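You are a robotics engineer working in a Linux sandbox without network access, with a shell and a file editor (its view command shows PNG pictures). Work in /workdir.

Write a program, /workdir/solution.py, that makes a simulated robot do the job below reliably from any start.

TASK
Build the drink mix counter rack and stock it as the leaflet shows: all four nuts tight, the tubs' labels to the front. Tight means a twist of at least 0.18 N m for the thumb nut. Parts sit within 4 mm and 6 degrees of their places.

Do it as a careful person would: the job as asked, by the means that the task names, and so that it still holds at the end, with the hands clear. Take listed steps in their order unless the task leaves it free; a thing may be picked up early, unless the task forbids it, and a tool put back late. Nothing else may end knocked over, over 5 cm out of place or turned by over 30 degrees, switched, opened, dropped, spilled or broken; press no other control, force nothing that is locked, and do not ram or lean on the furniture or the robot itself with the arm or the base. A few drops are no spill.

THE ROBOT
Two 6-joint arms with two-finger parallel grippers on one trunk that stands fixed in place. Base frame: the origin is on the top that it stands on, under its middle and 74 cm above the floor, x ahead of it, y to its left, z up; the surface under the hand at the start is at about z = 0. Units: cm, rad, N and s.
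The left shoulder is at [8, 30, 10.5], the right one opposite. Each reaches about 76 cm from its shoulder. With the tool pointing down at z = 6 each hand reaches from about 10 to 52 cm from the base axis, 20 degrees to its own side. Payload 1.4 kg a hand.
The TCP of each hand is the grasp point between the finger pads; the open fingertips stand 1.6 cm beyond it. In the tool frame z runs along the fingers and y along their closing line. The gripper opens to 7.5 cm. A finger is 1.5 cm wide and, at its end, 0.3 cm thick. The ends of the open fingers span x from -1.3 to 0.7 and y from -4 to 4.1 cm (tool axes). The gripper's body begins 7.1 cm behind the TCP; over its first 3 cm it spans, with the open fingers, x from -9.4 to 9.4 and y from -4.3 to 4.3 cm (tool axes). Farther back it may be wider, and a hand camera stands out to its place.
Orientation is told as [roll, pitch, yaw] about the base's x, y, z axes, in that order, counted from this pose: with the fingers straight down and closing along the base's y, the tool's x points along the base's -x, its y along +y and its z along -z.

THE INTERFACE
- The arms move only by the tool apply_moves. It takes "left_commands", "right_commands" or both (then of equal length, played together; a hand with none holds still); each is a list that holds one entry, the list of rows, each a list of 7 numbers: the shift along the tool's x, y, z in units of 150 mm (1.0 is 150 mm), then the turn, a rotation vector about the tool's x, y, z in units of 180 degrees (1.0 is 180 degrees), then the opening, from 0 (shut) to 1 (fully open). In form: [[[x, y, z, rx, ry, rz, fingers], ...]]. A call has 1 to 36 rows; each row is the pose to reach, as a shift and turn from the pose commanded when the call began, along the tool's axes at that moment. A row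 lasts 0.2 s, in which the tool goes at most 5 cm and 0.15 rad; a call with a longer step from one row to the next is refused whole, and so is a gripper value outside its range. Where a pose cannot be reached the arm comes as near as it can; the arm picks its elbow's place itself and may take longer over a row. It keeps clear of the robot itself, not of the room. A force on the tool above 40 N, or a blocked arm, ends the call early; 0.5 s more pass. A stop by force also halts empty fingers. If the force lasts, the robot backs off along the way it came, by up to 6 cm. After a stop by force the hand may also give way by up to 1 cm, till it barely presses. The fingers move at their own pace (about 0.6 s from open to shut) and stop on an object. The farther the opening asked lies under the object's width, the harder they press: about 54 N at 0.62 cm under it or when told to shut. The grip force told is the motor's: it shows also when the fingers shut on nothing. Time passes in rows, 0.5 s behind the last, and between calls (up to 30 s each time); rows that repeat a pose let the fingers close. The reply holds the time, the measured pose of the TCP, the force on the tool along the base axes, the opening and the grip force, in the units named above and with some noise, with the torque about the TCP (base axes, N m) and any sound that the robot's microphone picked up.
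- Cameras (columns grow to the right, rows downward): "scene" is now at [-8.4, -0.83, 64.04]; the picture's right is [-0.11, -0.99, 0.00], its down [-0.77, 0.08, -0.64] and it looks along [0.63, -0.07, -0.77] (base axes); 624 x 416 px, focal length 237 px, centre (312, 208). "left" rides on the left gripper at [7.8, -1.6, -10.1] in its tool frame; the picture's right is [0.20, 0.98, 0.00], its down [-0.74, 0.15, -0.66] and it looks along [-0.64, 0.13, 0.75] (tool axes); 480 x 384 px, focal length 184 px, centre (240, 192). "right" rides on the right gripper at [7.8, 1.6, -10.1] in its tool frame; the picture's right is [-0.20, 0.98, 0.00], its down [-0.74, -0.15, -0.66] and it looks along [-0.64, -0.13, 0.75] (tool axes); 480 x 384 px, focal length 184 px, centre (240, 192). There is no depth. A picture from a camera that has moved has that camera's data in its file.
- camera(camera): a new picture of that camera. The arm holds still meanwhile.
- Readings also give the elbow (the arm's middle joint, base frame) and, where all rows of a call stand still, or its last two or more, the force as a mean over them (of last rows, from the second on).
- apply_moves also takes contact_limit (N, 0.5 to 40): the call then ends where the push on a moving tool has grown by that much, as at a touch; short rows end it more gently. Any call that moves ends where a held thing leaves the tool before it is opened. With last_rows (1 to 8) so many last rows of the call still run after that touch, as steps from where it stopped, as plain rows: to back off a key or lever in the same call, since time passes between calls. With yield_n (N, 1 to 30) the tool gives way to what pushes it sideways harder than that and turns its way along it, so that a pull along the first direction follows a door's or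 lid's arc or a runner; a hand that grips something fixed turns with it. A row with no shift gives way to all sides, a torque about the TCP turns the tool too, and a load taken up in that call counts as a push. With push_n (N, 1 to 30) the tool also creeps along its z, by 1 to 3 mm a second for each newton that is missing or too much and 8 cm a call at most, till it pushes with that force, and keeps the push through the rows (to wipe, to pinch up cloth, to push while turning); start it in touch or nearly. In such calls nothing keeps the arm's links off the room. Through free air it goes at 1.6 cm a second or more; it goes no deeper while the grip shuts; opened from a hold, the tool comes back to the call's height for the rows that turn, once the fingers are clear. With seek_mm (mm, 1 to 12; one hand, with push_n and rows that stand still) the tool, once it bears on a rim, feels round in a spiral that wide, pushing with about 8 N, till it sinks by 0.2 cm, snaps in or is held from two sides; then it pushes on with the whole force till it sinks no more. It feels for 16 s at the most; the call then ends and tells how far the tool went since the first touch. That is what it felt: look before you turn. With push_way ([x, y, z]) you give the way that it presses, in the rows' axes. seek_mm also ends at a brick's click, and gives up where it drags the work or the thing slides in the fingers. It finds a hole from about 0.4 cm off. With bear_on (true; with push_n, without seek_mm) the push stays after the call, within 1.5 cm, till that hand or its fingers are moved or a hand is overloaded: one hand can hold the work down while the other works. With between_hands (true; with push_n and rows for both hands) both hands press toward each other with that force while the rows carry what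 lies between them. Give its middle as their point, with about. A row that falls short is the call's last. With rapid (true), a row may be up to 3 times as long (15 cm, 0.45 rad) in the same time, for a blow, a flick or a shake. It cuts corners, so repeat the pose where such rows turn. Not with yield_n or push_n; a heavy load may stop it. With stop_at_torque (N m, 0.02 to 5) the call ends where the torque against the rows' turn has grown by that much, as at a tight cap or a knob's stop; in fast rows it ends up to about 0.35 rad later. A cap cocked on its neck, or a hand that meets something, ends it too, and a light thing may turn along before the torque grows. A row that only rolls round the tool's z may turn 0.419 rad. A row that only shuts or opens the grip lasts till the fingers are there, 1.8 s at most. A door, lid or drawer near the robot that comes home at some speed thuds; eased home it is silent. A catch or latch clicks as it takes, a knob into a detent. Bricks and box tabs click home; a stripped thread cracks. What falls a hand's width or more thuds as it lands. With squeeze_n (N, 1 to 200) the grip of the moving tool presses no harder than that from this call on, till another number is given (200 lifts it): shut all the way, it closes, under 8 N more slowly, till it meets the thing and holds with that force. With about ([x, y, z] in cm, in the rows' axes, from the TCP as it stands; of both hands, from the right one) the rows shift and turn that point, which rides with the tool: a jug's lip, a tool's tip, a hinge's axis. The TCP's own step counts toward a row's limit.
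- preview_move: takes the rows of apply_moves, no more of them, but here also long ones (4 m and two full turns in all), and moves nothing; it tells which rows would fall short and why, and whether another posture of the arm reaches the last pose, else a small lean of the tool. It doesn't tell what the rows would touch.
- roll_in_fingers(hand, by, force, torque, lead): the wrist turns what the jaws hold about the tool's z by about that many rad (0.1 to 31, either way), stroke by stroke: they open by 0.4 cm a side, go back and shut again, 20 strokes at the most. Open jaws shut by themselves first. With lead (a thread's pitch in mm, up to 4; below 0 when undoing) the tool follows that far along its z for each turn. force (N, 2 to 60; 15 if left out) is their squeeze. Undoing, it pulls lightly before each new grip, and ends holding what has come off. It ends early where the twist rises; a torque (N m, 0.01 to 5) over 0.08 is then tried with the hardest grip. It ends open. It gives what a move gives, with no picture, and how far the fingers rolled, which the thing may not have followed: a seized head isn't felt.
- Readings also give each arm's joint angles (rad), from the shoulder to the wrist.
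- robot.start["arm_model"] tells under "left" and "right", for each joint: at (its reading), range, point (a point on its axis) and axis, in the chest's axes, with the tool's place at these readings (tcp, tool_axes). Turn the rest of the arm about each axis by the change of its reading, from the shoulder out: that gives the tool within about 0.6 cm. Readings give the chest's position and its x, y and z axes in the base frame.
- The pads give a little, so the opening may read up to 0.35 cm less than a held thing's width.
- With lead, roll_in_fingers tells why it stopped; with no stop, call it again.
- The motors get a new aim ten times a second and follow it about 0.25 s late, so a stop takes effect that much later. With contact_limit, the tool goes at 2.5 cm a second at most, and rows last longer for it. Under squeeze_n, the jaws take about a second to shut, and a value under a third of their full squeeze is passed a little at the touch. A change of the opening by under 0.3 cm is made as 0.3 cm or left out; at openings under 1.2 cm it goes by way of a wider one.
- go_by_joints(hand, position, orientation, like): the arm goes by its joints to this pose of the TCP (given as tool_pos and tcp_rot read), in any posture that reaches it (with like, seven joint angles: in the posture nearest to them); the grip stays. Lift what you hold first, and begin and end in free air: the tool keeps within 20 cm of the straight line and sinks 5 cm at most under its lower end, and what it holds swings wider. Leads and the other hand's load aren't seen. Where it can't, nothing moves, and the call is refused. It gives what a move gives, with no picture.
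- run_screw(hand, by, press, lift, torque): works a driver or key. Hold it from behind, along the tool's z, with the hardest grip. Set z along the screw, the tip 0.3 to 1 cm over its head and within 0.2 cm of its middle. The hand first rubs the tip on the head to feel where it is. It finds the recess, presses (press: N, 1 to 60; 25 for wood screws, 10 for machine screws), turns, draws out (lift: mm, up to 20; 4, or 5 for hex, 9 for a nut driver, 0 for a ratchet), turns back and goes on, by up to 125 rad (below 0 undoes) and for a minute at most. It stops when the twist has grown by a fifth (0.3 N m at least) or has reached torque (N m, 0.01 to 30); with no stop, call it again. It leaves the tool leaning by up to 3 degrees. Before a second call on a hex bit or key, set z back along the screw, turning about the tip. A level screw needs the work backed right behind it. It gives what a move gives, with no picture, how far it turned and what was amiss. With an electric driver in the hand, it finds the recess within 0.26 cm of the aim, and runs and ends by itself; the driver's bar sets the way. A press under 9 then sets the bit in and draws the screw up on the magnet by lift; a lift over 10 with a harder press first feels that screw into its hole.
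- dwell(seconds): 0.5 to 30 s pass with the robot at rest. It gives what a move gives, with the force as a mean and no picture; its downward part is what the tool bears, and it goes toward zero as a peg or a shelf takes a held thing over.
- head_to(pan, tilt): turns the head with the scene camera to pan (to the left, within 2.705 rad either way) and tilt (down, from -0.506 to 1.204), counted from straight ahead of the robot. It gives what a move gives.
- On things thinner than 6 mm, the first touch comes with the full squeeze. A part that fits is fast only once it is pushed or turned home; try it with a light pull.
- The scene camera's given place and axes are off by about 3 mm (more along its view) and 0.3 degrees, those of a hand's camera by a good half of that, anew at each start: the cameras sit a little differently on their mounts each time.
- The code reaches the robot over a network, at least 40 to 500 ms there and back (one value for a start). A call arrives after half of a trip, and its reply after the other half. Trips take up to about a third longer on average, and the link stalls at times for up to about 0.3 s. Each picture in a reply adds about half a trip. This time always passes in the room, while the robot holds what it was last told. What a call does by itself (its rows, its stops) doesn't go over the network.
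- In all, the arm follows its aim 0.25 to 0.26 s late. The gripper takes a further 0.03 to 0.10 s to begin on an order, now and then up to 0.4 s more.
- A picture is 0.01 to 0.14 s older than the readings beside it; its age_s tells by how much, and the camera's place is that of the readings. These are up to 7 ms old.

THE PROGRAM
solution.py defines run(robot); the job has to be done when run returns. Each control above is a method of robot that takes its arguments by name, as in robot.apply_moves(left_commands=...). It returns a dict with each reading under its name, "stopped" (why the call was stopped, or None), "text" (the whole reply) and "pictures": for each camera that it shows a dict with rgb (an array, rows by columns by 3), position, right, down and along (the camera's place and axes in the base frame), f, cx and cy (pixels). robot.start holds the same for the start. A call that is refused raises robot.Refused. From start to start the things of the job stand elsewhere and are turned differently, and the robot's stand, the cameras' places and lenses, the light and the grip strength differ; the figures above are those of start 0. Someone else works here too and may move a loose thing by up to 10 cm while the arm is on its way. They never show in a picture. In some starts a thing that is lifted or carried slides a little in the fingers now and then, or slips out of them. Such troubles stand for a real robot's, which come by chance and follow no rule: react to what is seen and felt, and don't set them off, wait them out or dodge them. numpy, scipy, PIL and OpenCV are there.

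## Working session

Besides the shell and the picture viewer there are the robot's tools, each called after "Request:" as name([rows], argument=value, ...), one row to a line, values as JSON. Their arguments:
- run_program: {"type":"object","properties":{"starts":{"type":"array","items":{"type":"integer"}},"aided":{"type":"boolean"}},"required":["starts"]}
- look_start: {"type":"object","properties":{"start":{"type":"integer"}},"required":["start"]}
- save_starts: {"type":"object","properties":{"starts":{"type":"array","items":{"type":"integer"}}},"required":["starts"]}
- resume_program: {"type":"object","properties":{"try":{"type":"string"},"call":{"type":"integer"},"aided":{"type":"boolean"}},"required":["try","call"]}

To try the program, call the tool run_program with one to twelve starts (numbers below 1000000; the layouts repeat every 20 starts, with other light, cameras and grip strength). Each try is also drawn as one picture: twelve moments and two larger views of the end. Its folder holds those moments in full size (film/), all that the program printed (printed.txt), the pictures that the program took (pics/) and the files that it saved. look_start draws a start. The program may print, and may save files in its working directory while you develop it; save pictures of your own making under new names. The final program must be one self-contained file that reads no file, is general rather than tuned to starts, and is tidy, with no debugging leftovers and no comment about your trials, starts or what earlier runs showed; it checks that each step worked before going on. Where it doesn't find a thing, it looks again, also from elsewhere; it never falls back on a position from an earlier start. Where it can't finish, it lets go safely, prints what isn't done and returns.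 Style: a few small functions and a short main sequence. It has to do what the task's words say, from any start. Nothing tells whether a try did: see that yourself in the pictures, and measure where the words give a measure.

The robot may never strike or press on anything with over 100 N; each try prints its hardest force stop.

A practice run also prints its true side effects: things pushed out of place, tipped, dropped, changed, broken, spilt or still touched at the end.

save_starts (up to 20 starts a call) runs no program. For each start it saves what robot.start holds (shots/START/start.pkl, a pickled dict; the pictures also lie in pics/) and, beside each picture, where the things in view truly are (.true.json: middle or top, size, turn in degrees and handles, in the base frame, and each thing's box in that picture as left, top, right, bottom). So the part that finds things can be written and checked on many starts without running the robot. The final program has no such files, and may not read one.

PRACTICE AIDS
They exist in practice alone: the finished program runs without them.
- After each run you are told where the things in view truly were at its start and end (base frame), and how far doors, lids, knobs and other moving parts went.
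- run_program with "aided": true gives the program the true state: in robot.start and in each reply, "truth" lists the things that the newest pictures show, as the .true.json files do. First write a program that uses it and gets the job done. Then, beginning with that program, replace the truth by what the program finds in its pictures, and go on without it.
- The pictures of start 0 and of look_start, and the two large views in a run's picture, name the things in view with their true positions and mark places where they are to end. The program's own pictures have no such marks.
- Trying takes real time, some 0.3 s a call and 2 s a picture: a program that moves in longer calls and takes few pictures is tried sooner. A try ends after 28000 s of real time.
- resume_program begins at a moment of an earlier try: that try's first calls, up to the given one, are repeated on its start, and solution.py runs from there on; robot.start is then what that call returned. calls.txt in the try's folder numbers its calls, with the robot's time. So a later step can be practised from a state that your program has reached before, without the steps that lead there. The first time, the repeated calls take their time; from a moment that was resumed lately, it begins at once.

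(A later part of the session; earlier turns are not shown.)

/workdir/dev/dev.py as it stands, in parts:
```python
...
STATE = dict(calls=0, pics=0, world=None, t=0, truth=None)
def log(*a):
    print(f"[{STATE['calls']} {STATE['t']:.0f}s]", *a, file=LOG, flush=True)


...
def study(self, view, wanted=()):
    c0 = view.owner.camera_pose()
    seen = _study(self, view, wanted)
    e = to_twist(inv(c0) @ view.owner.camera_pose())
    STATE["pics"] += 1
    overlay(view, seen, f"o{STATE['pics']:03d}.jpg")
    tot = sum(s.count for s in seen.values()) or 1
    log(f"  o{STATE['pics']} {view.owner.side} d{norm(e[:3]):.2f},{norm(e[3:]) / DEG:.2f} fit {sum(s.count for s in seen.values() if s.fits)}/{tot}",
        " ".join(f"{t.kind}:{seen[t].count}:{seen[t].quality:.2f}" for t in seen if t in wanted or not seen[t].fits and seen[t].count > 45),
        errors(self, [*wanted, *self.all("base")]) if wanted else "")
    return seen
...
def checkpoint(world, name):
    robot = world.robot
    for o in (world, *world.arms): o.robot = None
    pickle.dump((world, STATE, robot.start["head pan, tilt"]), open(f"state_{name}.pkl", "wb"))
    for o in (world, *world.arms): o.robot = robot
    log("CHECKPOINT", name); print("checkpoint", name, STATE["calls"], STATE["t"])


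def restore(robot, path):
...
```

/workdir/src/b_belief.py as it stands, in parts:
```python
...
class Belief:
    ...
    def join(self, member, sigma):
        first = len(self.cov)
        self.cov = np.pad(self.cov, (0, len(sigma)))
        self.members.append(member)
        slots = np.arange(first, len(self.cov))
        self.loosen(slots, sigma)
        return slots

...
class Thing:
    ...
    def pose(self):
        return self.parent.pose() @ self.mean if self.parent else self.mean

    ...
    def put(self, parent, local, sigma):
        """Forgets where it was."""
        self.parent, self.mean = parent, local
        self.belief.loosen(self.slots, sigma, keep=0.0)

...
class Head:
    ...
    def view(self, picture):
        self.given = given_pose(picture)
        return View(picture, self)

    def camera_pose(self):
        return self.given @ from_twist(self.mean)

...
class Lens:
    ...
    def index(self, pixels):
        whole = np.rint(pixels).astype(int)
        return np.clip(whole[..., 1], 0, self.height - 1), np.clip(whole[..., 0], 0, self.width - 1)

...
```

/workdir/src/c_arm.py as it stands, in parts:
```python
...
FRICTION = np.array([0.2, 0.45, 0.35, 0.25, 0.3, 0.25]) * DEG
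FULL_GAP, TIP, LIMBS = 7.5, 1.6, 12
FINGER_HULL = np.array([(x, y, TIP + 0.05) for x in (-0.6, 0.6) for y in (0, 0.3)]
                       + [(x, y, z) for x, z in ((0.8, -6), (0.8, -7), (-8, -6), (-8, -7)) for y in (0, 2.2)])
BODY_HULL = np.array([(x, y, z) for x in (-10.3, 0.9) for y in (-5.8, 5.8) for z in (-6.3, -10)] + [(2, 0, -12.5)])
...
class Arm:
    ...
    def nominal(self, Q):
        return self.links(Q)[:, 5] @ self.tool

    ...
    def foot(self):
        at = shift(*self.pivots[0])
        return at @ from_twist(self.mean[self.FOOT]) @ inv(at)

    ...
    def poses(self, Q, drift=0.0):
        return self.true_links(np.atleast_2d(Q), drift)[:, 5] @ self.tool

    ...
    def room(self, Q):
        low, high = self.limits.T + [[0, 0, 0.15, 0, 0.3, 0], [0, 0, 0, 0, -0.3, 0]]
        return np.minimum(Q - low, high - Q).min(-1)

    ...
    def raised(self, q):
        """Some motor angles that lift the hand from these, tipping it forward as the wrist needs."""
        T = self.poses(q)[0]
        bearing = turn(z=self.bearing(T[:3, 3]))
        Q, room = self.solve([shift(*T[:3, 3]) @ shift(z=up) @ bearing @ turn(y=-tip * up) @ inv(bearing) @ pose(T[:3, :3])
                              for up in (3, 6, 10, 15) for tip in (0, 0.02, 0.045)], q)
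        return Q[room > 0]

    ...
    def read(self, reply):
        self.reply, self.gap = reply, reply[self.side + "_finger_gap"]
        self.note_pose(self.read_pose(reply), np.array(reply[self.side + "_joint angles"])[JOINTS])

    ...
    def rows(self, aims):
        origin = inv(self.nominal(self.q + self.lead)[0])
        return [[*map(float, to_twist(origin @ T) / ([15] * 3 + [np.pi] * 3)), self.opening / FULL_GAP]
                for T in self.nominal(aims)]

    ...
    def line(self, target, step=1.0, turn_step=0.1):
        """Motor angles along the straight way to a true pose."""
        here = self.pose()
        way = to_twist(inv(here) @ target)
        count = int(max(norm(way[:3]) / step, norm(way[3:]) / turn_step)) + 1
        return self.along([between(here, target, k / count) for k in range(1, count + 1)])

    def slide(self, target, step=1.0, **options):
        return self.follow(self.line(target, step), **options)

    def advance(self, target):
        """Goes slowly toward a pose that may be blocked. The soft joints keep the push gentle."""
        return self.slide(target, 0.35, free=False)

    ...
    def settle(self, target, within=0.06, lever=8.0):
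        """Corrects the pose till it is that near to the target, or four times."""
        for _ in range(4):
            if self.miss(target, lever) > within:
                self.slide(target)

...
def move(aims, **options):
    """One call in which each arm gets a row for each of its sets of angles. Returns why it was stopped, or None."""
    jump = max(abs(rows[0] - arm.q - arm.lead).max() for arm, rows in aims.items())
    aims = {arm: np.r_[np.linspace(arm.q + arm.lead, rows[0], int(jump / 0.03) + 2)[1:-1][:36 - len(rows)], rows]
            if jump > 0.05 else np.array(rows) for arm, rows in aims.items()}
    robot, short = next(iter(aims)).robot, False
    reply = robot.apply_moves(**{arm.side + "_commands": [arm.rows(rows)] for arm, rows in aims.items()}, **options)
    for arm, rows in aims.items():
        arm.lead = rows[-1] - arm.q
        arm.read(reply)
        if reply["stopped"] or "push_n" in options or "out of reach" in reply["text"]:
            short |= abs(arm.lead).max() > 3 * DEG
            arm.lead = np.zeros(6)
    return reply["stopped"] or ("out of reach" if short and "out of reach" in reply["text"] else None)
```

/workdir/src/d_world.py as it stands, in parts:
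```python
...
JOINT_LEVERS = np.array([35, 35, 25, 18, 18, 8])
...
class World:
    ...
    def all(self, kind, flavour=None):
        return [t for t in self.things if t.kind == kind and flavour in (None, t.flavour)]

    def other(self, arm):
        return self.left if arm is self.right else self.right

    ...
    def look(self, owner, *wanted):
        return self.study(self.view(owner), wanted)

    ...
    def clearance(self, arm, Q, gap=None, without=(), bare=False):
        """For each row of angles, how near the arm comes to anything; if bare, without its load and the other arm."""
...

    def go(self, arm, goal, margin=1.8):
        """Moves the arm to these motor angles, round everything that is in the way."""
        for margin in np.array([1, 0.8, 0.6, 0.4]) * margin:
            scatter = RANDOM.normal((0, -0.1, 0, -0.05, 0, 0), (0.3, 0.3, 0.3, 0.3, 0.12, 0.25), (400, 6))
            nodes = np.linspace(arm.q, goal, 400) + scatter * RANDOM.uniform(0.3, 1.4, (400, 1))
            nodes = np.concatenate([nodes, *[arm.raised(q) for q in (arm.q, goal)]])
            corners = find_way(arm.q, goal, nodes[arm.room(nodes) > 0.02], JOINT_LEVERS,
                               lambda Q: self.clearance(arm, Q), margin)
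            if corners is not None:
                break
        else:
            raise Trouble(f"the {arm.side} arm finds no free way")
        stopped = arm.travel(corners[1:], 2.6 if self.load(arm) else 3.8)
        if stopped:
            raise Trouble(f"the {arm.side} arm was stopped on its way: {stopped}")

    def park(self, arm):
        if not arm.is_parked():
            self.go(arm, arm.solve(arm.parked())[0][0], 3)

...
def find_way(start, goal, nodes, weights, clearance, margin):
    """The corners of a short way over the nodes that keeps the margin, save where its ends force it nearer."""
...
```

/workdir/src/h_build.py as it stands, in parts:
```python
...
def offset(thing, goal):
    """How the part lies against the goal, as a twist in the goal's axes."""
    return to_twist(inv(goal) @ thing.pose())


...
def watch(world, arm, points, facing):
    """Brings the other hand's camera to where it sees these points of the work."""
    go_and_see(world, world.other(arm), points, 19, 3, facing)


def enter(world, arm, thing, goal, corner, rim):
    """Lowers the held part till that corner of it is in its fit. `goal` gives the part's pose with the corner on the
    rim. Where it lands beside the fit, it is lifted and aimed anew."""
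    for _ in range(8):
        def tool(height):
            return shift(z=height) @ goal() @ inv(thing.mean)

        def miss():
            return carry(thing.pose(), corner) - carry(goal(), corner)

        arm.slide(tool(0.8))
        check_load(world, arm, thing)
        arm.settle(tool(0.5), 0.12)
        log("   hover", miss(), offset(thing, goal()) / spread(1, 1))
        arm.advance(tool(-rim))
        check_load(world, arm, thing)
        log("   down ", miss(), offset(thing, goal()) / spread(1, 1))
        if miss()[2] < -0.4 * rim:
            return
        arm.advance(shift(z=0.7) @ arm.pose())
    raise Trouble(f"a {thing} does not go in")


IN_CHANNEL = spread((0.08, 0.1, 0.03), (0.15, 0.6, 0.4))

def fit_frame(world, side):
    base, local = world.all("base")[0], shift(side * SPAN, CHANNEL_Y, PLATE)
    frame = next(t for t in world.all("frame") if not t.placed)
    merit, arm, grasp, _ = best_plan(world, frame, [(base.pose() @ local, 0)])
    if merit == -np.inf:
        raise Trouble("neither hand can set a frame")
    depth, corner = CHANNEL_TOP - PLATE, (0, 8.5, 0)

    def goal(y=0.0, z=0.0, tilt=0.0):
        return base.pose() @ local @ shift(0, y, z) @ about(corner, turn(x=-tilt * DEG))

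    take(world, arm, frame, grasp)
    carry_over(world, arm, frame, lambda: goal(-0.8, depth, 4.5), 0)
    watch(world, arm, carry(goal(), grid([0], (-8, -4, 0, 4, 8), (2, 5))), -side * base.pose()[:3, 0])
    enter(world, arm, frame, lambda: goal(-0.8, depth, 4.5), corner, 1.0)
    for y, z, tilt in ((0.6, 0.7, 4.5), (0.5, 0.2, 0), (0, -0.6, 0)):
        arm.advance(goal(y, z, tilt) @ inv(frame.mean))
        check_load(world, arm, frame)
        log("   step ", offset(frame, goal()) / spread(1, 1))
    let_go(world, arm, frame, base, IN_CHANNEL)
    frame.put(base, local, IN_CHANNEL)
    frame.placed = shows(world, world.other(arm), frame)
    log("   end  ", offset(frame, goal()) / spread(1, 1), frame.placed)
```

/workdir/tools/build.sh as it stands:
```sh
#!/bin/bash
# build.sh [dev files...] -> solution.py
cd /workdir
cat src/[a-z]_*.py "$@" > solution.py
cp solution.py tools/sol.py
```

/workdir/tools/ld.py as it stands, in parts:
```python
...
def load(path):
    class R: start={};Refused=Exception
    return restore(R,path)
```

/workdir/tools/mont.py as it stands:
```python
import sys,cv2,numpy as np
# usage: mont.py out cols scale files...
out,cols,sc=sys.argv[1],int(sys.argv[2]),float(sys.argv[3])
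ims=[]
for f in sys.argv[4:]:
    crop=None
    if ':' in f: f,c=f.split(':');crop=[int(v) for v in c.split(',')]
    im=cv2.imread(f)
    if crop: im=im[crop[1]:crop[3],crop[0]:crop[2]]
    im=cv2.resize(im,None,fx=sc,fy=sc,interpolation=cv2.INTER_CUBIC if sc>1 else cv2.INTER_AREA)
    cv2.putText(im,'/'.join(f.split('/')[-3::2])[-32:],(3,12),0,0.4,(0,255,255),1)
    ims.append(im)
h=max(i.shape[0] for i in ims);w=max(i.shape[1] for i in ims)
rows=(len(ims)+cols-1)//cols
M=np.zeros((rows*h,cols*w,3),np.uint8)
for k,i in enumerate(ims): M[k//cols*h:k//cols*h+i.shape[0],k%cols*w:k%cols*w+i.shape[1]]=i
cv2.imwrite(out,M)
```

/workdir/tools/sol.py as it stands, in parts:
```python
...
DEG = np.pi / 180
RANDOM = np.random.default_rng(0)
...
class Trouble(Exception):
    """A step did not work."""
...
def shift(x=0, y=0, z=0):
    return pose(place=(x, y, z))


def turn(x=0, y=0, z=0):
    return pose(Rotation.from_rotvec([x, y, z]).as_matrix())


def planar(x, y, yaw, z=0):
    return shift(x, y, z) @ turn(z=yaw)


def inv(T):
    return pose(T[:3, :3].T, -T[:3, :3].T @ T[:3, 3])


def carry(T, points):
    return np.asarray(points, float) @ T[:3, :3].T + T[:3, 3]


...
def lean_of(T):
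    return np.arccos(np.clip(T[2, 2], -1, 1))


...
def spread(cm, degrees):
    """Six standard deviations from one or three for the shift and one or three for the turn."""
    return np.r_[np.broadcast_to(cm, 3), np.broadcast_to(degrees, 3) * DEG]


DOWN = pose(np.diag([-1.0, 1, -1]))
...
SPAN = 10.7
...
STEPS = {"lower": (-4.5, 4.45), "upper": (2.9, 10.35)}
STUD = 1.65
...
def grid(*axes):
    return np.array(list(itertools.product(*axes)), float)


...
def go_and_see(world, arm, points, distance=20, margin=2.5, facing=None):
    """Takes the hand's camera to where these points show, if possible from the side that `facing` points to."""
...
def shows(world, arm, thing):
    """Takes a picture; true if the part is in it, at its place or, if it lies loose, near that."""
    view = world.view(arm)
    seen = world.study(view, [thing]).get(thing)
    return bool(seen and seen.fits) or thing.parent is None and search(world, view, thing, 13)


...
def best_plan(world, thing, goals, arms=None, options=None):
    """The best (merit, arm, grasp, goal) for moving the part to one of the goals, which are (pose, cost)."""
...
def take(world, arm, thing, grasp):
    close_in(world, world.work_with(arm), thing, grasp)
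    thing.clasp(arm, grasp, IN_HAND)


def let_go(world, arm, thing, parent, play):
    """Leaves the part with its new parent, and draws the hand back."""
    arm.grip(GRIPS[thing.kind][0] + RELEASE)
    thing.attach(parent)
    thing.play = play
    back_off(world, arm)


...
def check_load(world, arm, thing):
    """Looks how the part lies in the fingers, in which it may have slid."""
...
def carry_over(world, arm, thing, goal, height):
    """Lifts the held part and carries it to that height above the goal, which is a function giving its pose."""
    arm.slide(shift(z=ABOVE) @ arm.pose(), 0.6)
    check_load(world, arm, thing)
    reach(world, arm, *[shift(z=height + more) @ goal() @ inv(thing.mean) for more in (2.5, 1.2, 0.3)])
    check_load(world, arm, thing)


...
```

```bash
cd /workdir && cut -c1-220 runs/021_start100/dev.txt | sed 's/base\[.*//' 
```

```text
[136 302s] close_in right frame@[41.93  6.43  0.92]
[139 306s]   o36 right d0.05,0.13 fit 793/793 frame:145:0.66 frame[-0.03  0.25 -0.08] y0 t0.3/0 
[141 308s]   o37 right d0.11,0.21 fit 694/694 frame:150:0.57 frame[-0.03  0.25 -0.09] y0 t0.3/0 
[147 316s] carry_over right frame@[41.92  6.38  0.91] 0
[149 318s]   o38 right d0.10,0.14 fit 558/558 frame:75:0.77 frame[ 0.01  0.14 -0.32] y-0 t1.3/2 
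[151 324s]   o39 right d0.03,0.11 fit 1172/1172 frame:76:0.72 frame[-0.02  0.06  0.1 ] y-1 t4.2/7 
[153 336s] enter right frame@[ 18.98 -12.56   5.42]
[155 337s]   o40 left d0.01,0.08 fit 547/602 shelf:55:0.51 frame:148:0.71 frame[-0.04  0.07  0.08] y0 t7.1/7 
[156 337s]   o41 right d0.03,0.12 fit 823/866 frame:77:0.58 frame[-0.04  0.1   0.1 ] y0 t7.0/7 
[157 340s]    hover [ 0.05 -0.05  0.45] [ 0.01  0.02  0.48 -0.16  0.18 -0.28]
[159 342s]   o42 left d0.01,0.02 fit 618/618 frame:135:0.69 frame[-0.02  0.12  0.03] y-0 t4.6/5 
[160 342s]   o43 right d0.01,0.15 fit 859/933 frame:79:0.62 frame[-0.04  0.16  0.02] y-0 t4.6/5 
[160 342s]    down  [-0.01 -0.08 -1.14] [ 0.05  0.08 -1.12 -0.11  0.06 -0.22]
[162 345s]   o44 left d0.01,0.02 fit 608/608 frame:140:0.75 frame[ 0.01  0.08 -0.09] y-1 t5.6/6 
[163 345s]   o45 right d0.06,0.22 fit 844/896 frame:80:0.60 frame[ 0.03  0.11 -0.06] y-1 t5.6/6 
[163 345s]    step  [ 0.09  0.01  0.97 -5.65  0.01 -0.37]
[165 348s]   o46 left d0.00,0.02 fit 665/665 frame:131:0.69 frame[-0.05  0.08 -0.01] y-1 t1.5/2 
[166 348s]   o47 right d0.02,0.13 fit 899/960 frame:61:0.49 frame[-0.09  0.15 -0.01] y-1 t1.6/2 
[166 348s]    step  [ 0.01 -0.01  0.18 -1.54  0.39 -0.36]
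[168 351s]   o48 left d0.01,0.01 fit 657/657 frame:122:0.67 frame[ 0.03  0.07 -0.06] y-1 t0.8/1 
[169 351s]   o49 right d0.01,0.04 fit 912/967 frame:55:0.55 frame[ 0.    0.1  -0.05] y-0 t0.8/1 
[169 351s]    step  [ 0.02  0.01 -0.06 -0.2   0.63 -0.2 ]
[169 351s] let_go right frame@[ 19.77 -12.46   0.95] base@[19.75 -1.74  0.05]
[172 356s]   o50 left d0.01,0.01 fit 658/658 frame:125:0.63 frame[-0.01  0.12 -0.01] y1 t0.1/0 
[172 356s]    end   [ 0.01  0.01 -0.02 -0.07 -0.08  0.  ] True
[172 356s] CHECKPOINT frame1
[173 364s] close_in left frame@[42.62 11.63  0.92]
[176 369s]   o51 left d0.04,0.13 fit 579/579 frame:167:0.71 frame[-0.08  0.18 -0.08] y0 t0.3/0 
[178 372s]   o52 left d0.02,0.06 fit 499/499 frame:144:0.73 frame[-0.08  0.18 -0.08] y1 t0.3/0 
[184 380s] carry_over left frame@[42.6  11.59  0.92] 0
[186 382s]   o53 left d0.08,0.17 fit 420/420 frame:76:0.83 frame[-0.11  0.31 -0.31] y0 t1.0/2 
[188 386s]   o54 left d0.04,0.15 fit 700/700 frame:77:0.82 frame[-0.22  0.06 -0.29] y0 t3.2/5 
[190 399s] enter left frame@[20.05  8.96  5.53]
[192 400s]   o55 right d0.02,0.10 fit 539/539 frame:210:0.72 frame[-0.23  0.07 -0.05] y0 t6.1/6 
[193 400s]   o56 left d0.04,0.12 fit 660/660 frame:78:0.73 frame[-0.23  0.05 -0.08] y1 t6.0/6 
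[195 404s]    hover [-0.03 -0.06  0.45] [ 0.02 -0.07  0.48 -0.19 -0.07 -0.26]
[197 405s]   o57 right d0.00,0.02 fit 449/449 frame:183:0.74 frame[-0.18  0.02 -0.06] y1 t4.3/5 
[198 405s]   o58 left d0.01,0.09 fit 639/639 frame:77:0.81 frame[-0.21  0.   -0.07] y1 t4.3/5 
[198 405s]    down  [ 0.03  0.07 -1.04] [-0.05  0.11 -1.07  0.23  0.22  0.1 ]
[200 408s]   o59 right d0.00,0.03 fit 454/454 frame:187:0.76 frame[-0.12  0.05 -0.1 ] y1 t5.3/6 
[201 408s]   o60 left d0.06,0.16 fit 635/635 frame:77:0.78 frame[-0.13  0.02 -0.12] y1 t5.3/6 
[201 408s]    step  [-0.07  0.07  1.15 -5.24  0.12  0.05]
[203 412s]   o61 right d0.00,0.02 fit 434/434 frame:165:0.73 frame[-0.17  0.08 -0.09] y1 t1.4/2 
[204 412s]   o62 left d0.01,0.09 fit 622/622 frame:70:0.69 frame[-0.2   0.04 -0.12] y1 t1.4/2 
[204 412s]    step  [-0.07  0.07  0.11 -1.31  0.12  0.22]
[206 414s]   o63 right d0.00,0.01 fit 440/440 frame:169:0.71 frame[-0.11  0.05 -0.14] y1 t0.5/1 
[207 414s]   o64 left d0.03,0.09 fit 605/605 frame:45:0.60 frame[-0.13  0.01 -0.15] y1 t0.6/1 
[207 414s]    step  [-0.03  0.15 -0.22  0.51 -0.53  0.38]
[207 414s] let_go left frame@[20.35  8.95  0.85] base@[19.71 -1.77  0.04]
[210 419s]   o65 right d0.01,0.02 fit 451/451 frame:182:0.68 frame[-0.18  0.12  0.07] y-0 t0.1/0 
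[210 419s]    end   [ 0.    0.02 -0.    0.01 -0.23 -0.08] True
[210 419s] CHECKPOINT frame-1
```

```bash
cd /workdir
python - <<'EOF'
p='src/h_build.py'; s=open(p).read()
a=s.index("def enter("); b=s.index("IN_CHANNEL =")
s=s[:a]+'''def enter(world, arm, thing, way, corner, depth):
    """Lowers the held part till that corner of it is in its fit; way(height) gives its pose with the corner that
    high above the rim. Where it lands on the rim, it is lifted and aimed anew."""
    def tool(height):
        return way(height) @ inv(thing.mean)

    def miss():
        return carry(thing.pose(), corner) - carry(way(0), corner)

    for _ in range(8):
        arm.slide(tool(0.6))
        check_load(world, arm, thing)
        arm.settle(tool(0.35), 0.1)
        log("   hover", miss(), offset(thing, way(0)) / spread(1, 1))
        arm.advance(tool(-depth))
        check_load(world, arm, thing)
        log("   down ", miss(), offset(thing, way(0)) / spread(1, 1), [offset(f, world.all("base")[0].pose()) / spread(1, 1) for f in world.all("frame")])
        if miss()[2] < -0.3:
            return
        arm.advance(way(0.5) @ inv(way(0)) @ arm.pose())
    raise Trouble(f"a {thing} does not go in")


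'''+s[b:]
s=s.replace("enter(world, arm, frame, lambda: goal(-0.8, depth, 4.5), corner, 1.0)","enter(world, arm, frame, lambda height: goal(-0.8, depth + height, 4.5), corner, 1.0)")
s+='''

def frame_at(world, side):
    """The frame that stands on this side of the base."""
    return max((t for t in world.all("frame") if t.placed), key=lambda t: side * t.mean[0, 3])


def stud(world, side, level):
    """The pose of a stud's foot."""
    return frame_at(world, side).pose() @ shift(0, *STEPS[level])


def across(left, right):
    """The level pose half way between two places, with its x toward the second."""
    return planar(*(left + right)[:2] / 2, np.arctan2(*(right - left)[1::-1]), (left + right)[2] / 2)


ON_STUDS = spread((0.08, 0.08, 0.03), (0.3, 0.15, 0.4))


def fit_shelf(world, level):
    def home():
        return across(*[stud(world, side, level)[:3, 3] for side in (-1, 1)])

    shelves = [t for t in world.all("shelf") if not t.placed]
    plans = [(best_plan(world, t, [(home() @ turn(z=a), 0) for a in (0, np.pi)]), t) for t in shelves]
    (merit, arm, grasp, goal), shelf = max(plans, key=lambda plan: plan[0][0])
    if merit == -np.inf:
        raise Trouble("neither hand can set a shelf")
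    flip = turn(z=np.pi * (goal[:3, 0] @ home()[:3, 0] < 0))
    side = np.sign((flip @ grasp)[0, 3])
    log("   plan", merit, arm.side, side, lean_of(grasp @ DOWN) / DEG)

    def goal(first, second):
        """With the holes that high above the steps."""
        tilt = side * (second - first) / (2 * SPAN)
        return home() @ shift(z=(first + second) / 2) @ turn(y=tilt) @ flip

    take(world, arm, shelf, grasp)
    carry_over(world, arm, shelf, lambda: goal(STUD, STUD + 1.2), 0)
    watch(world, arm, carry(home(), grid(-side * np.array([4, 8, 10.7, 12.5]), (-2.8, 0, 2.8), [STUD + 1])), -home()[:3, 1])
    holes = carry(flip, [(side * SPAN, 0, 0), (-side * SPAN, 0, 0)])
    for frame in world.all("frame"):
        frame.play = spread((0.08, 0.1, 0.03), (0.15, 1.5, 0.4))
    enter(world, arm, shelf, lambda height: goal(STUD + height, STUD + height + 1.2), holes[0], 0.8)
    enter(world, arm, shelf, lambda height: goal(STUD - 0.9, STUD + height), holes[1], 0.9)
    arm.advance(goal(-0.4, -0.4) @ inv(shelf.mean))
    check_load(world, arm, shelf)
    log("   in   ", offset(shelf, goal(0, 0)) / spread(1, 1))
    base = world.all("base")[0]
    let_go(world, arm, shelf, base, ON_STUDS)
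    shelf.put(base, inv(base.pose()) @ goal(0, 0), ON_STUDS)
    shelf.placed = shows(world, world.other(arm), shelf)
    log("   end  ", offset(shelf, goal(0, 0)) / spread(1, 1), shelf.placed)
'''
open(p,'w').write(s)
EOF
cat > dev/x5.py <<'EOF'
def run(robot):
    w = restore(robot, '/workdir/runs/021_start100/state_frame-1.pkl')
    try:
        for level in STEPS:
            fit_shelf(w, level); checkpoint(w, level)
    except Exception:
        traceback.print_exc(file=sys.stdout, limit=-3); checkpoint(w, 'fail')
EOF
tools/build.sh dev/dev.py dev/x5.py
```

```text
(no output)
```

Request:
resume_program(try="021_start100", call=210, aided=true)

```text
start 100: the program ran to its end; ended at 426 s after 1 calls; force stops 0; side effects: none; picture: runs/022_start100/film.png
truly, at the start (base frame, cm): counter rack base middle [30.5, -19.2, 1.3], turned -87.0 degrees; side frame middle [42.7, 11.4, 10.7], turned -98.0 degrees; side frame middle [42.0, 6.2, 10.7], turned -98.0 degrees; header sign middle [43.4, 16.5, 4.6], turned -8.0 degrees; small shelf middle [33.6, -38.0, 0.9], turned 0.0 degrees; orange drink mix tub middle [45.5, -4.6, 3.1], turned -54.0 degrees; orange drink mix tub middle [49.0, -29.0, 3.1], turned -50.0 degrees; orange drink mix tub middle [50.5, -36.5, 3.1], turned -105.0 degrees; small shelf middle [31.1, -46.7, 0.9], turned 4.0 degrees; lemon drink mix tub middle [48.9, -13.2, 3.1], turned -133.0 degrees; lemon drink mix tub middle [49.7, -20.4, 3.1], turned -77.0 degrees; lemon drink mix tub middle [49.5, -49.1, 3.1], turned 76.0 degrees; thumb nut middle [17.5, 16.0, 0.8], turned -64.0 degrees; thumb nut middle [26.5, 8.9, 0.8], turned -77.0 degrees; thumb nut middle [18.0, 2.3, 0.8], turned -60.0 degrees; thumb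 nut middle [28.7, -2.2, 0.8], turned -77.0 degrees
truly, at the end (base frame, cm): counter rack base middle [19.8, -1.9, 1.3], turned -92.0 degrees; side frame middle [20.4, 8.8, 10.7], turned -91.0 degrees; side frame middle [19.8, -12.6, 10.7], turned -92.0 degrees; header sign middle [43.4, 16.5, 4.6], turned -8.0 degrees; orange drink mix tub middle [45.5, -4.6, 3.1], turned -54.0 degrees; orange drink mix tub middle [49.0, -29.0, 3.1], turned -50.0 degrees; orange drink mix tub middle [50.5, -36.5, 3.1], turned -105.0 degrees; small shelf middle [31.1, -46.7, 0.9], turned 4.0 degrees; lemon drink mix tub middle [48.9, -13.2, 3.1], turned -133.0 degrees; lemon drink mix tub middle [49.7, -20.4, 3.1], turned -77.0 degrees; lemon drink mix tub middle [49.5, -49.1, 3.1], turned 76.0 degrees; thumb nut middle [17.5, 16.0, 0.8], turned -64.0 degrees; thumb nut middle [24.3, 25.8, 0.8], turned -78.0 degrees; thumb nut middle [13.7, -43.9, 0.8], turned -65.0 degrees; frame holder middle [42.7, 11.4, 1.3], turned -98.0 degrees
Traceback (most recent call last):
  File "solution.py", line 1010, in work_with
    self.park(self.other(arm))
    ~~~~~~~~~^^^^^^^^^^^^^^^^^
  File "solution.py", line 1007, in park
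    self.go(arm, arm.solve(arm.parked())[0][0], 3)
    ~~~~~~~^^^^^^^^^^^^^^^^^^^^^^^^^^^^^^^^^^^^^^^
  File "solution.py", line 1003, in go
    raise Trouble(f"the {arm.side} arm was stopped on its way: {stopped}")
<run_path>.Trouble: the left arm was stopped on its way: out of reach
checkpoint fail 211 426.2
```

```bash
cd /workdir && cat runs/022_start100/dev.txt | cut -c1-400; cat runs/022_start100/moves.txt; tail -3 runs/022_start100/calls.txt | cut -c1-900; cat tools/ld.py
```

```text
[210 419s]    plan 3.3914811630559907 right 1.0 0.0
[211 426s]   CALL apply_moves {} None [0.7, -0.6, 0.5] [0.0, -0.01, -0.02] 1.87 {}
[211 426s] CHECKPOINT fail
[211 426s] l n21 at[20.1  18.91 56.25] tilt93.9 cmd-meas[6.95 8.42 1.2 ] dq[-50.3   5.2  -3.5  -2.9 -22.   -9.8] F[0.7, -0.6, 0.5] T[0.0, -0.01, -0.02] gap1.87 STOP
209 418.6 s apply_moves
210 418.9 s camera
211 426.2 s apply_moves
import sys,pickle,time,glob
exec(open('/workdir/tools/sol.py').read())
def load(path):
    class R: start={};Refused=Exception
    return restore(R,path)
```

```bash
cd /workdir && cat > tools/t13.py <<'EOF'
exec(open('/workdir/tools/ld.py').read())
w=load('/workdir/runs/021_start100/state_frame-1.pkl')
a=w.left
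print(a.limits.T/DEG, a.q/DEG, w.clearance(a,a.q[None]), w.right.q/DEG, w.right.pose()[:3,3])
def travel(c,s):
    print(np.array([a.q,*c])/DEG); print(a.poses(np.array([a.q,*c]))[:,:3,3])
a.travel=travel
for i in range(4): w.park(a)
w2=load('/workdir/runs/022_start100/state_fail.pkl'); print(w2.left.q/DEG)
EOF
python tools/t13.py
```

```text
[[-148.  -88.    2.  -88.    2. -118.]
 [ 173.  118.  175.   88.  178.  118.]] [ 66.65 -14.16 111.07  63.01 117.87  58.44] [1.5] [ 41.29 -53.83 153.66  12.14  44.15  -5.57] [16.09 -6.82 15.2 ]
[[ 66.65 -14.16 111.07  63.01 117.87  58.44]
 [ 42.35 -32.01  42.3   59.24 105.08  32.4 ]
 [-97.84  -2.41  82.9   40.7   90.34  -4.43]]
[[20.9   8.69 15.32]
 [15.44 24.5  61.74]
 [ 0.86 71.69 29.  ]]
[[ 66.65 -14.16 111.07  63.01 117.87  58.44]
 [ 55.69 -22.44  72.81  66.32 122.25  42.25]
 [-59.42 -14.42  77.37  40.43  97.63  -0.77]
 [-97.84  -2.41  82.9   40.7   90.34  -4.43]]
[[20.9   8.69 15.32]
 [26.15 12.73 40.76]
 [23.41 62.91 41.19]
 [ 0.86 71.69 29.  ]]
[[ 66.65 -14.16 111.07  63.01 117.87  58.44]
 [ 68.21 -17.9   93.55  73.36 120.71  59.15]
 [-33.38 -18.76  74.46  46.56 106.59  -7.87]
 [-97.84  -2.41  82.9   40.7   90.34  -4.43]]
[[20.9   8.69 15.32]
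 [20.9   8.69 25.32]
 [30.42 52.29 43.64]
 [ 0.86 71.69 29.  ]]
[[ 66.65 -14.16 111.07  63.01 117.87  58.44]
 [ 46.11 -40.35  98.14  76.12 102.33  28.94]
 [-21.77 -30.88  81.37  62.86  97.1   35.69]
 [-97.84  -2.41  82.9   40.7   90.34  -4.43]]
[[20.9   8.69 15.32]
 [18.79 19.55 28.39]
 [29.07 38.64 39.39]
 [ 0.86 71.69 29.  ]]
[ 62.33 -30.18  54.56  58.1  123.28  34.03]
```

```bash
cd /workdir && python - <<'EOF'
p='dev/dev.py'; s=open(p).read()
s=s.replace('''            return r
        return call''','''                if "out of reach" in r.get("text", "") or r.get("stopped") or name == "roll_in_fingers" or "seek_mm" in k:
                    log("  TEXT", " | ".join(l for l in r.get("text", "").split("\\n") if not l.startswith(("left", "right", "chest", "head", "t:")))[:500])
            return r
        return call''')
open(p,'w').write(s)
p='src/d_world.py'; s=open(p).read()
a=s.index("    def go(self"); b=s.index("    def park(")
s=s[:a]+'''    def route(self, arm, goal, margin):
        """The corners of a way to these motor angles, round everything that is in the way."""
        for margin in np.array([1, 0.8, 0.6, 0.4]) * margin:
            scatter = RANDOM.normal((0, -0.1, 0, -0.05, 0, 0), (0.3, 0.3, 0.3, 0.3, 0.12, 0.25), (500, 6))
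            nodes = np.linspace(arm.q, goal, 500) + scatter * RANDOM.uniform(0.3, 1.4, (500, 1))
            nodes = np.concatenate([nodes, *[arm.raised(q) for q in (arm.q, goal)]])
            T = arm.nominal(nodes)
            nodes = nodes[(arm.room(nodes) > 0.02) & (T[:, 2, 3] < 48) & (T[:, 2, 2] < -0.1)]
            corners = find_way(arm.q, goal, nodes, JOINT_LEVERS, lambda Q: self.clearance(arm, Q), margin)
            if corners is not None:
                return corners[1:]
        raise Trouble(f"the {arm.side} arm finds no free way")

    def go(self, arm, goal, margin=1.8):
        for _ in range(3):
            stopped = arm.travel(self.route(arm, goal, margin), 2.6 if self.load(arm) else 3.8)
            if stopped != OUT_OF_REACH:
                break
        if stopped:
            raise Trouble(f"the {arm.side} arm was stopped on its way: {stopped}")

'''+s[b:]
open(p,'w').write(s)
p='src/c_arm.py'; s=open(p).read()
s=s.replace('''FULL_GAP, TIP, LIMBS = 7.5, 1.6, 12
''','''FULL_GAP, TIP, LIMBS = 7.5, 1.6, 12
OUT_OF_REACH = "out of reach"
''')
s=s.replace('''or "out of reach" in reply["text"]:''','''or OUT_OF_REACH in reply["text"]:''').replace('''("out of reach" if short and "out of reach" in reply["text"] else None)''','''(OUT_OF_REACH if short and OUT_OF_REACH in reply["text"] else None)''')
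open(p,'w').write(s)
EOF
cat > dev/x5.py <<'EOF'
def run(robot):
    w = restore(robot, '/workdir/runs/021_start100/state_frame-1.pkl')
    a = w.left
    Q = np.linspace(a.q, np.array([42.35, -32.01, 42.3, 59.24, 105.08, 32.4]) * DEG, 12)[1:]
    Q = np.r_[Q, np.linspace(Q[-1], np.array([0, -32.01, 42.3, 59.24, 105.08, 32.4]) * DEG, 12)[1:]]
    print(robot.preview_move(left_commands=[a.rows(Q)])["text"][:900]); print(a.nominal(Q)[::3, :3, 3])
    try:
        for level in STEPS:
            fit_shelf(w, level); checkpoint(w, level)
    except Exception:
        traceback.print_exc(file=sys.stdout, limit=-3); checkpoint(w, 'fail')
EOF
tools/build.sh dev/dev.py dev/x5.py
```

```text
(no output)
```

Request:
resume_program(try="021_start100", call=210, aided=true)

```text
start 100: the program ran to its end; ended at 634 s after 82 calls; force stops 0; side effects: none; picture: runs/023_start100/film.png
truly, at the start (base frame, cm): counter rack base middle [30.5, -19.2, 1.3], turned -87.0 degrees; side frame middle [42.7, 11.4, 10.7], turned -98.0 degrees; side frame middle [42.0, 6.2, 10.7], turned -98.0 degrees; header sign middle [43.4, 16.5, 4.6], turned -8.0 degrees; small shelf middle [33.6, -38.0, 0.9], turned 0.0 degrees; orange drink mix tub middle [45.5, -4.6, 3.1], turned -54.0 degrees; orange drink mix tub middle [49.0, -29.0, 3.1], turned -50.0 degrees; orange drink mix tub middle [50.5, -36.5, 3.1], turned -105.0 degrees; small shelf middle [31.1, -46.7, 0.9], turned 4.0 degrees; lemon drink mix tub middle [48.9, -13.2, 3.1], turned -133.0 degrees; lemon drink mix tub middle [49.7, -20.4, 3.1], turned -77.0 degrees; lemon drink mix tub middle [49.5, -49.1, 3.1], turned 76.0 degrees; thumb nut middle [17.5, 16.0, 0.8], turned -64.0 degrees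; thumb nut middle [26.5, 8.9, 0.8], turned -77.0 degrees; thumb nut middle [18.0, 2.3, 0.8], turned -60.0 degrees; thumb nut middle [28.7, -2.2, 0.8], turned -77.0 degrees
truly, at the end (base frame, cm): counter rack base middle [19.8, -1.9, 1.3], turned -92.0 degrees; side frame middle [20.4, 8.8, 10.7], turned -91.0 degrees; side frame middle [19.8, -12.6, 10.7], turned -92.0 degrees; header sign middle [43.4, 16.5, 4.6], turned -8.0 degrees; small shelf middle [15.4, -1.7, 5.5], turned 88.0 degrees; orange drink mix tub middle [45.5, -4.6, 3.1], turned -54.0 degrees; orange drink mix tub middle [48.9, -29.3, 3.1], turned -50.0 degrees; orange drink mix tub middle [50.9, -36.2, 3.1], turned -110.0 degrees; small shelf middle [31.1, -46.7, 0.9], turned 4.0 degrees; lemon drink mix tub middle [48.9, -13.2, 3.1], turned -133.0 degrees; lemon drink mix tub middle [49.7, -20.4, 3.1], turned -77.0 degrees; lemon drink mix tub middle [49.5, -49.1, 3.1], turned 76.0 degrees; thumb nut middle [17.5, 16.0, 0.8], turned -64.0 degrees; thumb nut middle [24.3, 25.8, 0.8], turned -78.0 degrees; thumb nut middle [7.8, -47.9, 0.8], turned -78.0 degrees; lane divider middle [29.4, -58.5, 3.3], turned -90.0 degrees
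left hand would fall short: row 10, 11, 12, 13, 14, 15, 16, 17, 18, 19, 20, 21, 22 (row 10: the arm can't take that pose from this posture; short by 3.6 cm and 0.087 rad; another posture of the arm reaches the last pose)
[[22.02  6.15 20.08]
 [24.87  6.52 34.06]
 [24.05 12.06 48.2 ]
 [18.15 21.15 59.98]
 [15.64 25.81 62.99]
 [16.28 27.83 62.99]
 [16.51 29.93 62.99]
 [16.31 32.04 62.99]]
checkpoint lower 253 517.2
Traceback (most recent call last):
  File "solution.py", line 1395, in close_in
    find_again(world, thing)
    ~~~~~~~~~~^^^^^^^^^^^^^^
  File "solution.py", line 1888, in g
    r = f(*a, **k)
  File "solution.py", line 1288, in find_again
    raise Trouble(f"a {thing} is not to be found")
<run_path>.Trouble: a shelf is not to be found
checkpoint fail 291 633.1
```

```bash
cd /workdir && cut -c1-330 runs/023_start100/dev.txt | sed 's/base\[.*//; s/array//g; s/, */ /g; s/  */ /g' 
```

```text
[210 419s] plan 3.3914811676945176 right 1.0 0.0
[212 431s] close_in right shelf@[ 33.7 -37.86 -0.01]
[215 439s] o66 right d0.06 0.21 fit 320/379 tub:59:0.42 shelf:149:0.89 shelf[ 0.11 0.14 -0.01] y-0 t0.1/0 
[217 441s] o67 right d0.03 0.04 fit 325/325 shelf:145:0.87 shelf[ 0.12 0.15 -0.01] y0 t0.1/0 
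[225 451s] carry_over right shelf@[ 33.72 -37.81 -0.01] 0
[227 453s] o68 right d0.02 0.13 fit 255/255 shelf:81:0.81 shelf[0.1 0.08 0.01] y0 t0.8/0 
[229 487s] o69 right d0.01 0.07 fit 487/523 shelf:81:0.79 shelf[-0.08 0.06 0.07] y0 t2.2/2 
[230 496s] enter right shelf@[15.92 -1.8 9.67]
[232 497s] o70 left d0.03 0.20 fit 817/923 frame:47:0.17 shelf:139:0.74 shelf[-0.07 0.06 0.06] y1 t2.7/2 
[233 497s] o71 right d0.01 0.07 fit 469/507 shelf:82:0.80 shelf[-0.07 0.06 0.07] y1 t2.6/2 
[235 501s] hover [0.05 0.01 0.36] [ 0.03 -0.04 0.37 -0.31 -0.05 0.05]
[237 502s] o72 left d0.01 0.06 fit 928/928 shelf:133:0.75 shelf[0.04 0. 0.01] y-0 t3.4/4 
[238 502s] o73 right d0.02 0.06 fit 411/481 frame:70:0.33 shelf:80:0.79 shelf[0.02 0.04 0.01] y-0 t3.3/4 
[238 502s] down [-0.11 0.08 -0.82] [ 0.03 0.11 -0.8 0.07 -0.14 -0.03] [([10.72 0.3 0.96 0.05 -0.29 -0.18]) ([-10.72 0.28 0.99 0.02 -0.13 0.03])]
[238 502s] enter right shelf@[15.42 -1.61 6.91]
[240 504s] o74 left d0.00 0.01 fit 662/923 base:61:0.49 frame:146:0.55 shelf:134:0.77 shelf[-0.09 -0.02 0.13] y0 t4.1/4 
[241 504s] o75 right d0.01 0.06 fit 487/487 shelf:79:0.76 shelf[-0.07 0.01 0.13] y0 t4.0/4 
[244 509s] hover [-0.02 -0.07 0.32] [-0.05 0.03 0.2 0.15 -0.63 -0.05]
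[246 510s] o76 left d0.00 0.02 fit 894/950 base:56:0.48 shelf:126:0.72 shelf[-0. -0. 0.09] y-0 t0.1/1 
[247 510s] o77 right d0.01 0.11 fit 425/425 shelf:82:0.78 shelf[-0.04 0.03 0.08] y-0 t0.1/1 
[247 510s] down [ 0.05 -0.06 -0.82] [-0.09 -0.03 -0.36 0.12 2.44 -0.1 ] [([10.72 0.3 0.95 0.06 -0.29 -0.19]) ([-10.72 0.29 0.99 0.03 -0.11 0.1 ])]
[249 513s] o78 left d0.01 0.01 fit 954/954 shelf:126:0.73 shelf[-0.04 -0.03 0.08] y-0 t0.1/1 
[250 513s] o79 right d0.01 0.04 fit 390/423 shelf:79:0.77 shelf[-0.06 -0. 0.06] y-0 t0.1/1 
[250 513s] in [-0.11 -0.01 0.82 0.13 -0.06 0.02]
[250 513s] let_go right shelf@[15.54 -1.8 6.26] base@[19.73 -1.79 0.02]
[253 517s] o80 left d0.01 0.01 fit 966/1101 shelf:135:0.19 shelf[0.13 0. 0.84] y1 t0.0/0 
[253 517s] end [0. 0. 0. 0. 0. 0.] False
[253 517s] CHECKPOINT lower
[253 517s] plan 3.833333333333333 right 1.0 9.999999999999975
[254 526s] close_in right shelf@[15.53 -1.7 5.44]
[257 529s] o81 right d0.02 0.10 fit 566/701 shelf:135:0.19 shelf[0.13 0. 0.84] y1 t0.0/0 
[257 529s] find_again shelf@[15.53 -1.7 5.44]
[259 532s] o82 right d0.03 0.13 fit 820/820 
[259 532s] search shelf@[15.53 -1.7 5.44] 16
[259 532s] -> False
[263 545s] o83 scene d0.03 0.04 fit 1647/1647 
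[263 545s] search shelf@[15.55 -1.67 5.45]
[263 545s] -> False
[265 549s] o84 scene d0.14 0.03 fit 1472/1472 
[265 549s] search shelf@[15.64 -1.63 5.45]
[265 549s] -> False
[267 553s] o85 scene d0.03 0.03 fit 1630/1630 
[267 553s] search shelf@[15.66 -1.64 5.45]
[267 553s] -> False
[267 553s] sweep
[269 561s] o86 left d0.02 0.19 fit 1108/1108 
[269 561s] search shelf@[15.66 -1.64 5.45]
[269 561s] -> False
[271 565s] o87 left d0.03 0.11 fit 602/602 
[271 565s] search shelf@[15.66 -1.64 5.44]
[271 565s] -> False
[273 569s] o88 left d0.02 0.11 fit 988/1007 
[273 569s] search shelf@[15.66 -1.64 5.45]
[273 569s] -> False
[277 586s] o89 right d0.04 0.17 fit 638/638 
[277 586s] search shelf@[15.66 -1.64 5.45]
[277 586s] -> False
[279 590s] o90 right d0.01 0.10 fit 451/468 
[279 590s] search shelf@[15.66 -1.64 5.45]
[279 590s] -> False
[282 604s] o91 left d0.01 0.07 fit 370/370 
[282 604s] search shelf@[15.66 -1.64 5.45]
[282 604s] -> False
[284 608s] o92 left d0.02 0.07 fit 153/153 
[284 608s] search shelf@[15.66 -1.64 5.45]
[284 608s] -> False
[286 613s] o93 left d0.03 0.10 fit 808/808 
[286 613s] search shelf@[15.66 -1.64 5.45]
[286 613s] -> False
[289 629s] o94 right d0.03 0.14 fit 482/628 holder:120:0.54 
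[289 629s] search shelf@[15.66 -1.64 5.45]
[289 629s] -> False
[291 633s] o95 right d0.01 0.05 fit 498/498 
[291 633s] search shelf@[15.66 -1.64 5.45]
[291 633s] -> False
[291 633s] TROUBLE in find_again a shelf is not to be found
[291 633s] TROUBLE in close_in a shelf is not to be found
[291 633s] CHECKPOINT fail
```

```bash
cd /workdir && grep -n "^\[24[5-9]\|^\[25[0-2]" runs/023_start100/moves.txt | cut -c1-200; grep -n "^\[22[6-9]" runs/023_start100/moves.txt | cut -c1-200; python tools/mont.py view/h.png 2 0.75 runs/023_start100/o078.jpg runs/023_start100/o080.jpg
```

```text
25:[245 510s] r n2 at[15.51 -5.02  7.98] tilt0.9 cmd-meas[-0.13  0.16 -0.12] dq[ 0.4  0.8 -0.5  0.2  0.4  0.2] F[-0.3, -2.0, 0.3] T[-0.13, 0.02, -0.03] gap5.56 
26:[248 513s] r n4 at[15.47 -5.06  7.9 ] tilt1.0 cmd-meas[-0.13  0.05 -1.5 ] dq[ 0.3  1.3  2.2 -2.8  0.3  0.3] F[0.1, 3.9, 13.2] T[-0.64, 0.11, -0.03] gap5.56 
27:[251 515s] r n1 at[15.57 -4.81  6.93] tilt1.6 cmd-meas[-0.22 -0.19 -0.53] dq[ 0.3  1.4 -0.1  0.5  0.3  0.3] F[-0.9, -0.3, 0.6] T[-0.06, -0.01, 0.04] gap6.26 200 
28:[252 517s] r n6 at[15.5  -4.62 11.26] tilt2.4 cmd-meas[-0.18 -0.16  0.52] dq[ 0.2 -0.2 -0.9  1.4  0.2  0.2] F[0.3, 0.1, -1.5] T[0.05, -0.01, 0.02] gap6.26 
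14:[226 453s] r n5 at[ 30.26 -37.67   4.09] tilt1.0 cmd-meas[0.35 0.05 0.47] dq[ 0.1 -0.6 -0.6  0.2 -0.2 -0.4] F[0.3, -0.2, -3.1] T[0.0, 0.0, 0.01] gap5.56 
15:[228 487s] r n30 at[15.84 -5.12 11.31] tilt2.2 cmd-meas[-0.37  0.08  0.11] dq[ 0.5 -0.1 -0.2  0.2 -0.2  0.3] F[-0.2, -1.8, 0.2] T[-0.02, 0.06, 0.01] gap5.56 
```

View /workdir/view/h.png

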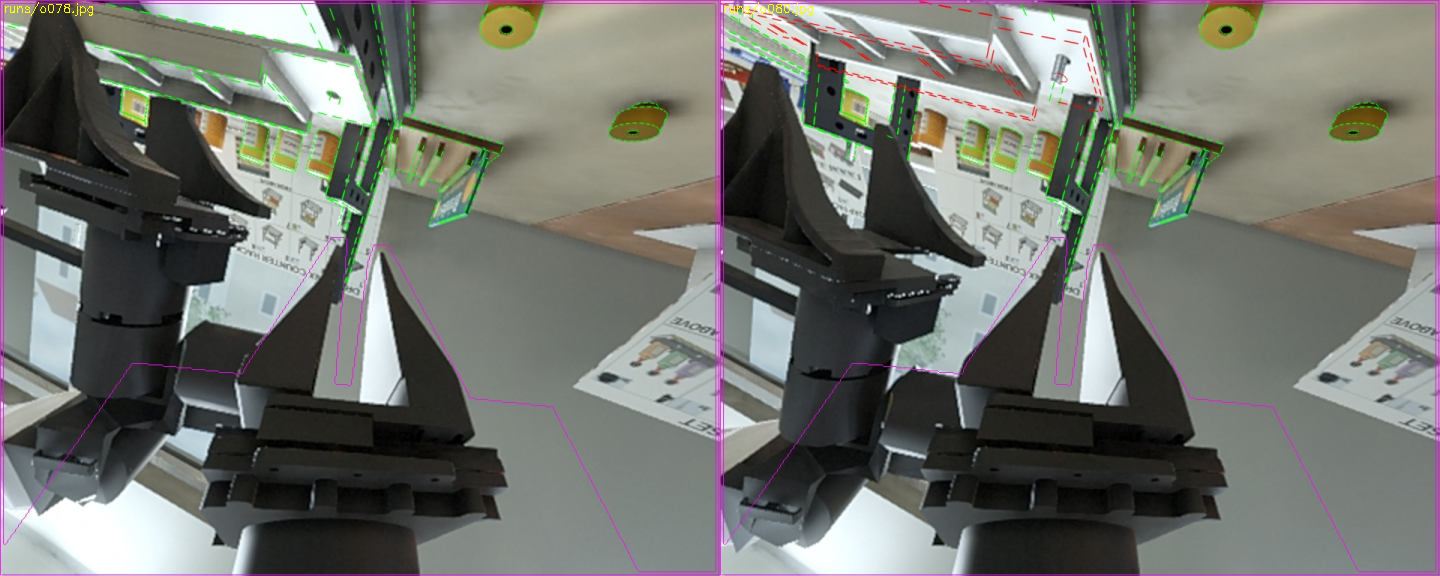

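```bash
cd /workdir && python - <<'EOF'
p='dev/dev.py'; s=open(p).read()
s=s.replace('''    tot = sum(s.count''','''    pickle.dump(dict(rgb=view.rgb, cam=view.owner.camera_pose(), f=view.focal, c=view.centre, free=view.free, truth=STATE["truth"],
                     things=[(t.kind, t.flavour, t.pose(), t.placed) for t in self.things]), open(f"r{STATE['pics']:03d}.pkl", "wb")) if STATE.get("rec") else 0
    tot = sum(s.count''')
open(p,'w').write(s)
EOF
cat > dev/x6.py <<'EOF'
def run(robot):
    w = restore(robot, '/workdir/runs/021_start100/state_frame-1.pkl')
    STATE["rec"] = 1
    try:
        w.park(w.right)
        f = frame_at(w, -1)
        for pts, d in ((grid([0], (-8, 0, 8), (0, 10, 19)), 24), (grid([0], (-5, -4), (4, 5)), 12), (grid([0], (2, 4), (10, 12)), 12), (grid([0], (7, 8), (16, 19)), 12)):
            for facing in ((-0.2, 1, 0), (-0.7, 0.7, 0.3)):
                go_and_see(w, w.left, carry(f.pose(), pts), d, 1.5, 3 * np.array(facing))
                w.look(w.left)
        s = w.all("sign")[0]
        for pts, d in ((grid((-12, 0, 12), [0], (1, 7)), 22), (grid((-12, -8), [0], (1, 7)), 13), (grid((12, 8), [0], (1, 7)), 13)):
            go_and_see(w, w.left, carry(s.pose(), pts), d, 1.5, 3 * np.array((0, 1, 0.2)))
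            w.look(w.left)
    except Exception:
        traceback.print_exc(file=sys.stdout, limit=-3)
EOF
tools/build.sh dev/dev.py dev/x6.py
cat > tools/ortho.py <<'EOF'
# ortho(rec, T, plane axes) : rectified view with cm grid
exec(open('/workdir/tools/ld.py').read())
def ortho(rec,T,fn,ur,vr,ppc,step=1,gamma=0.6):
    u=np.arange(ur[0],ur[1],1/ppc); v=np.arange(vr[1],vr[0],-1/ppc); U,V=np.meshgrid(u,v)
    P=carry(inv(rec['cam'])@T,np.stack(np.broadcast_arrays(*fn(U,V)),-1))
    px=(P[...,:2]/P[...,2:]*rec['f']+rec['c']).astype(np.float32)
    im=cv2.remap(np.uint8(255*(rec['rgb'][:,:,::-1]/255.)**gamma),px,None,cv2.INTER_CUBIC)
    ov=im.copy()
    for a in np.arange(np.ceil(ur[0]/step)*step,ur[1],step):
        x=int(round((a-ur[0])*ppc)); cv2.line(ov,(x,0),(x,im.shape[0]),(0,255,255),1); cv2.putText(im,f'{a:g}',(x+1,10),0,0.35,(0,0,255),1)
    for b in np.arange(np.ceil(vr[0]/step)*step,vr[1],step):
        y=int(round((vr[1]-b)*ppc)); cv2.line(ov,(0,y),(im.shape[1],y),(0,255,255),1); cv2.putText(im,f'{b:g}',(0,y-1),0,0.35,(0,0,255),1)
    return cv2.addWeighted(im,0.75,ov,0.25,0)
def rec(run,n): return pickle.load(open(f'/workdir/runs/{run}/r{n:03d}.pkl','rb'))
def tile(ims,cols):
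    h=max(i.shape[0] for i in ims);w=max(i.shape[1] for i in ims); M=np.zeros(((len(ims)+cols-1)//cols*h,cols*w,3),np.uint8)
    for k,i in enumerate(ims): M[k//cols*h:k//cols*h+i.shape[0],k%cols*w:k%cols*w+i.shape[1]]=i
    cv2.imwrite('/workdir/view/h.png',M)
EOF
```

```text
(no output)
```

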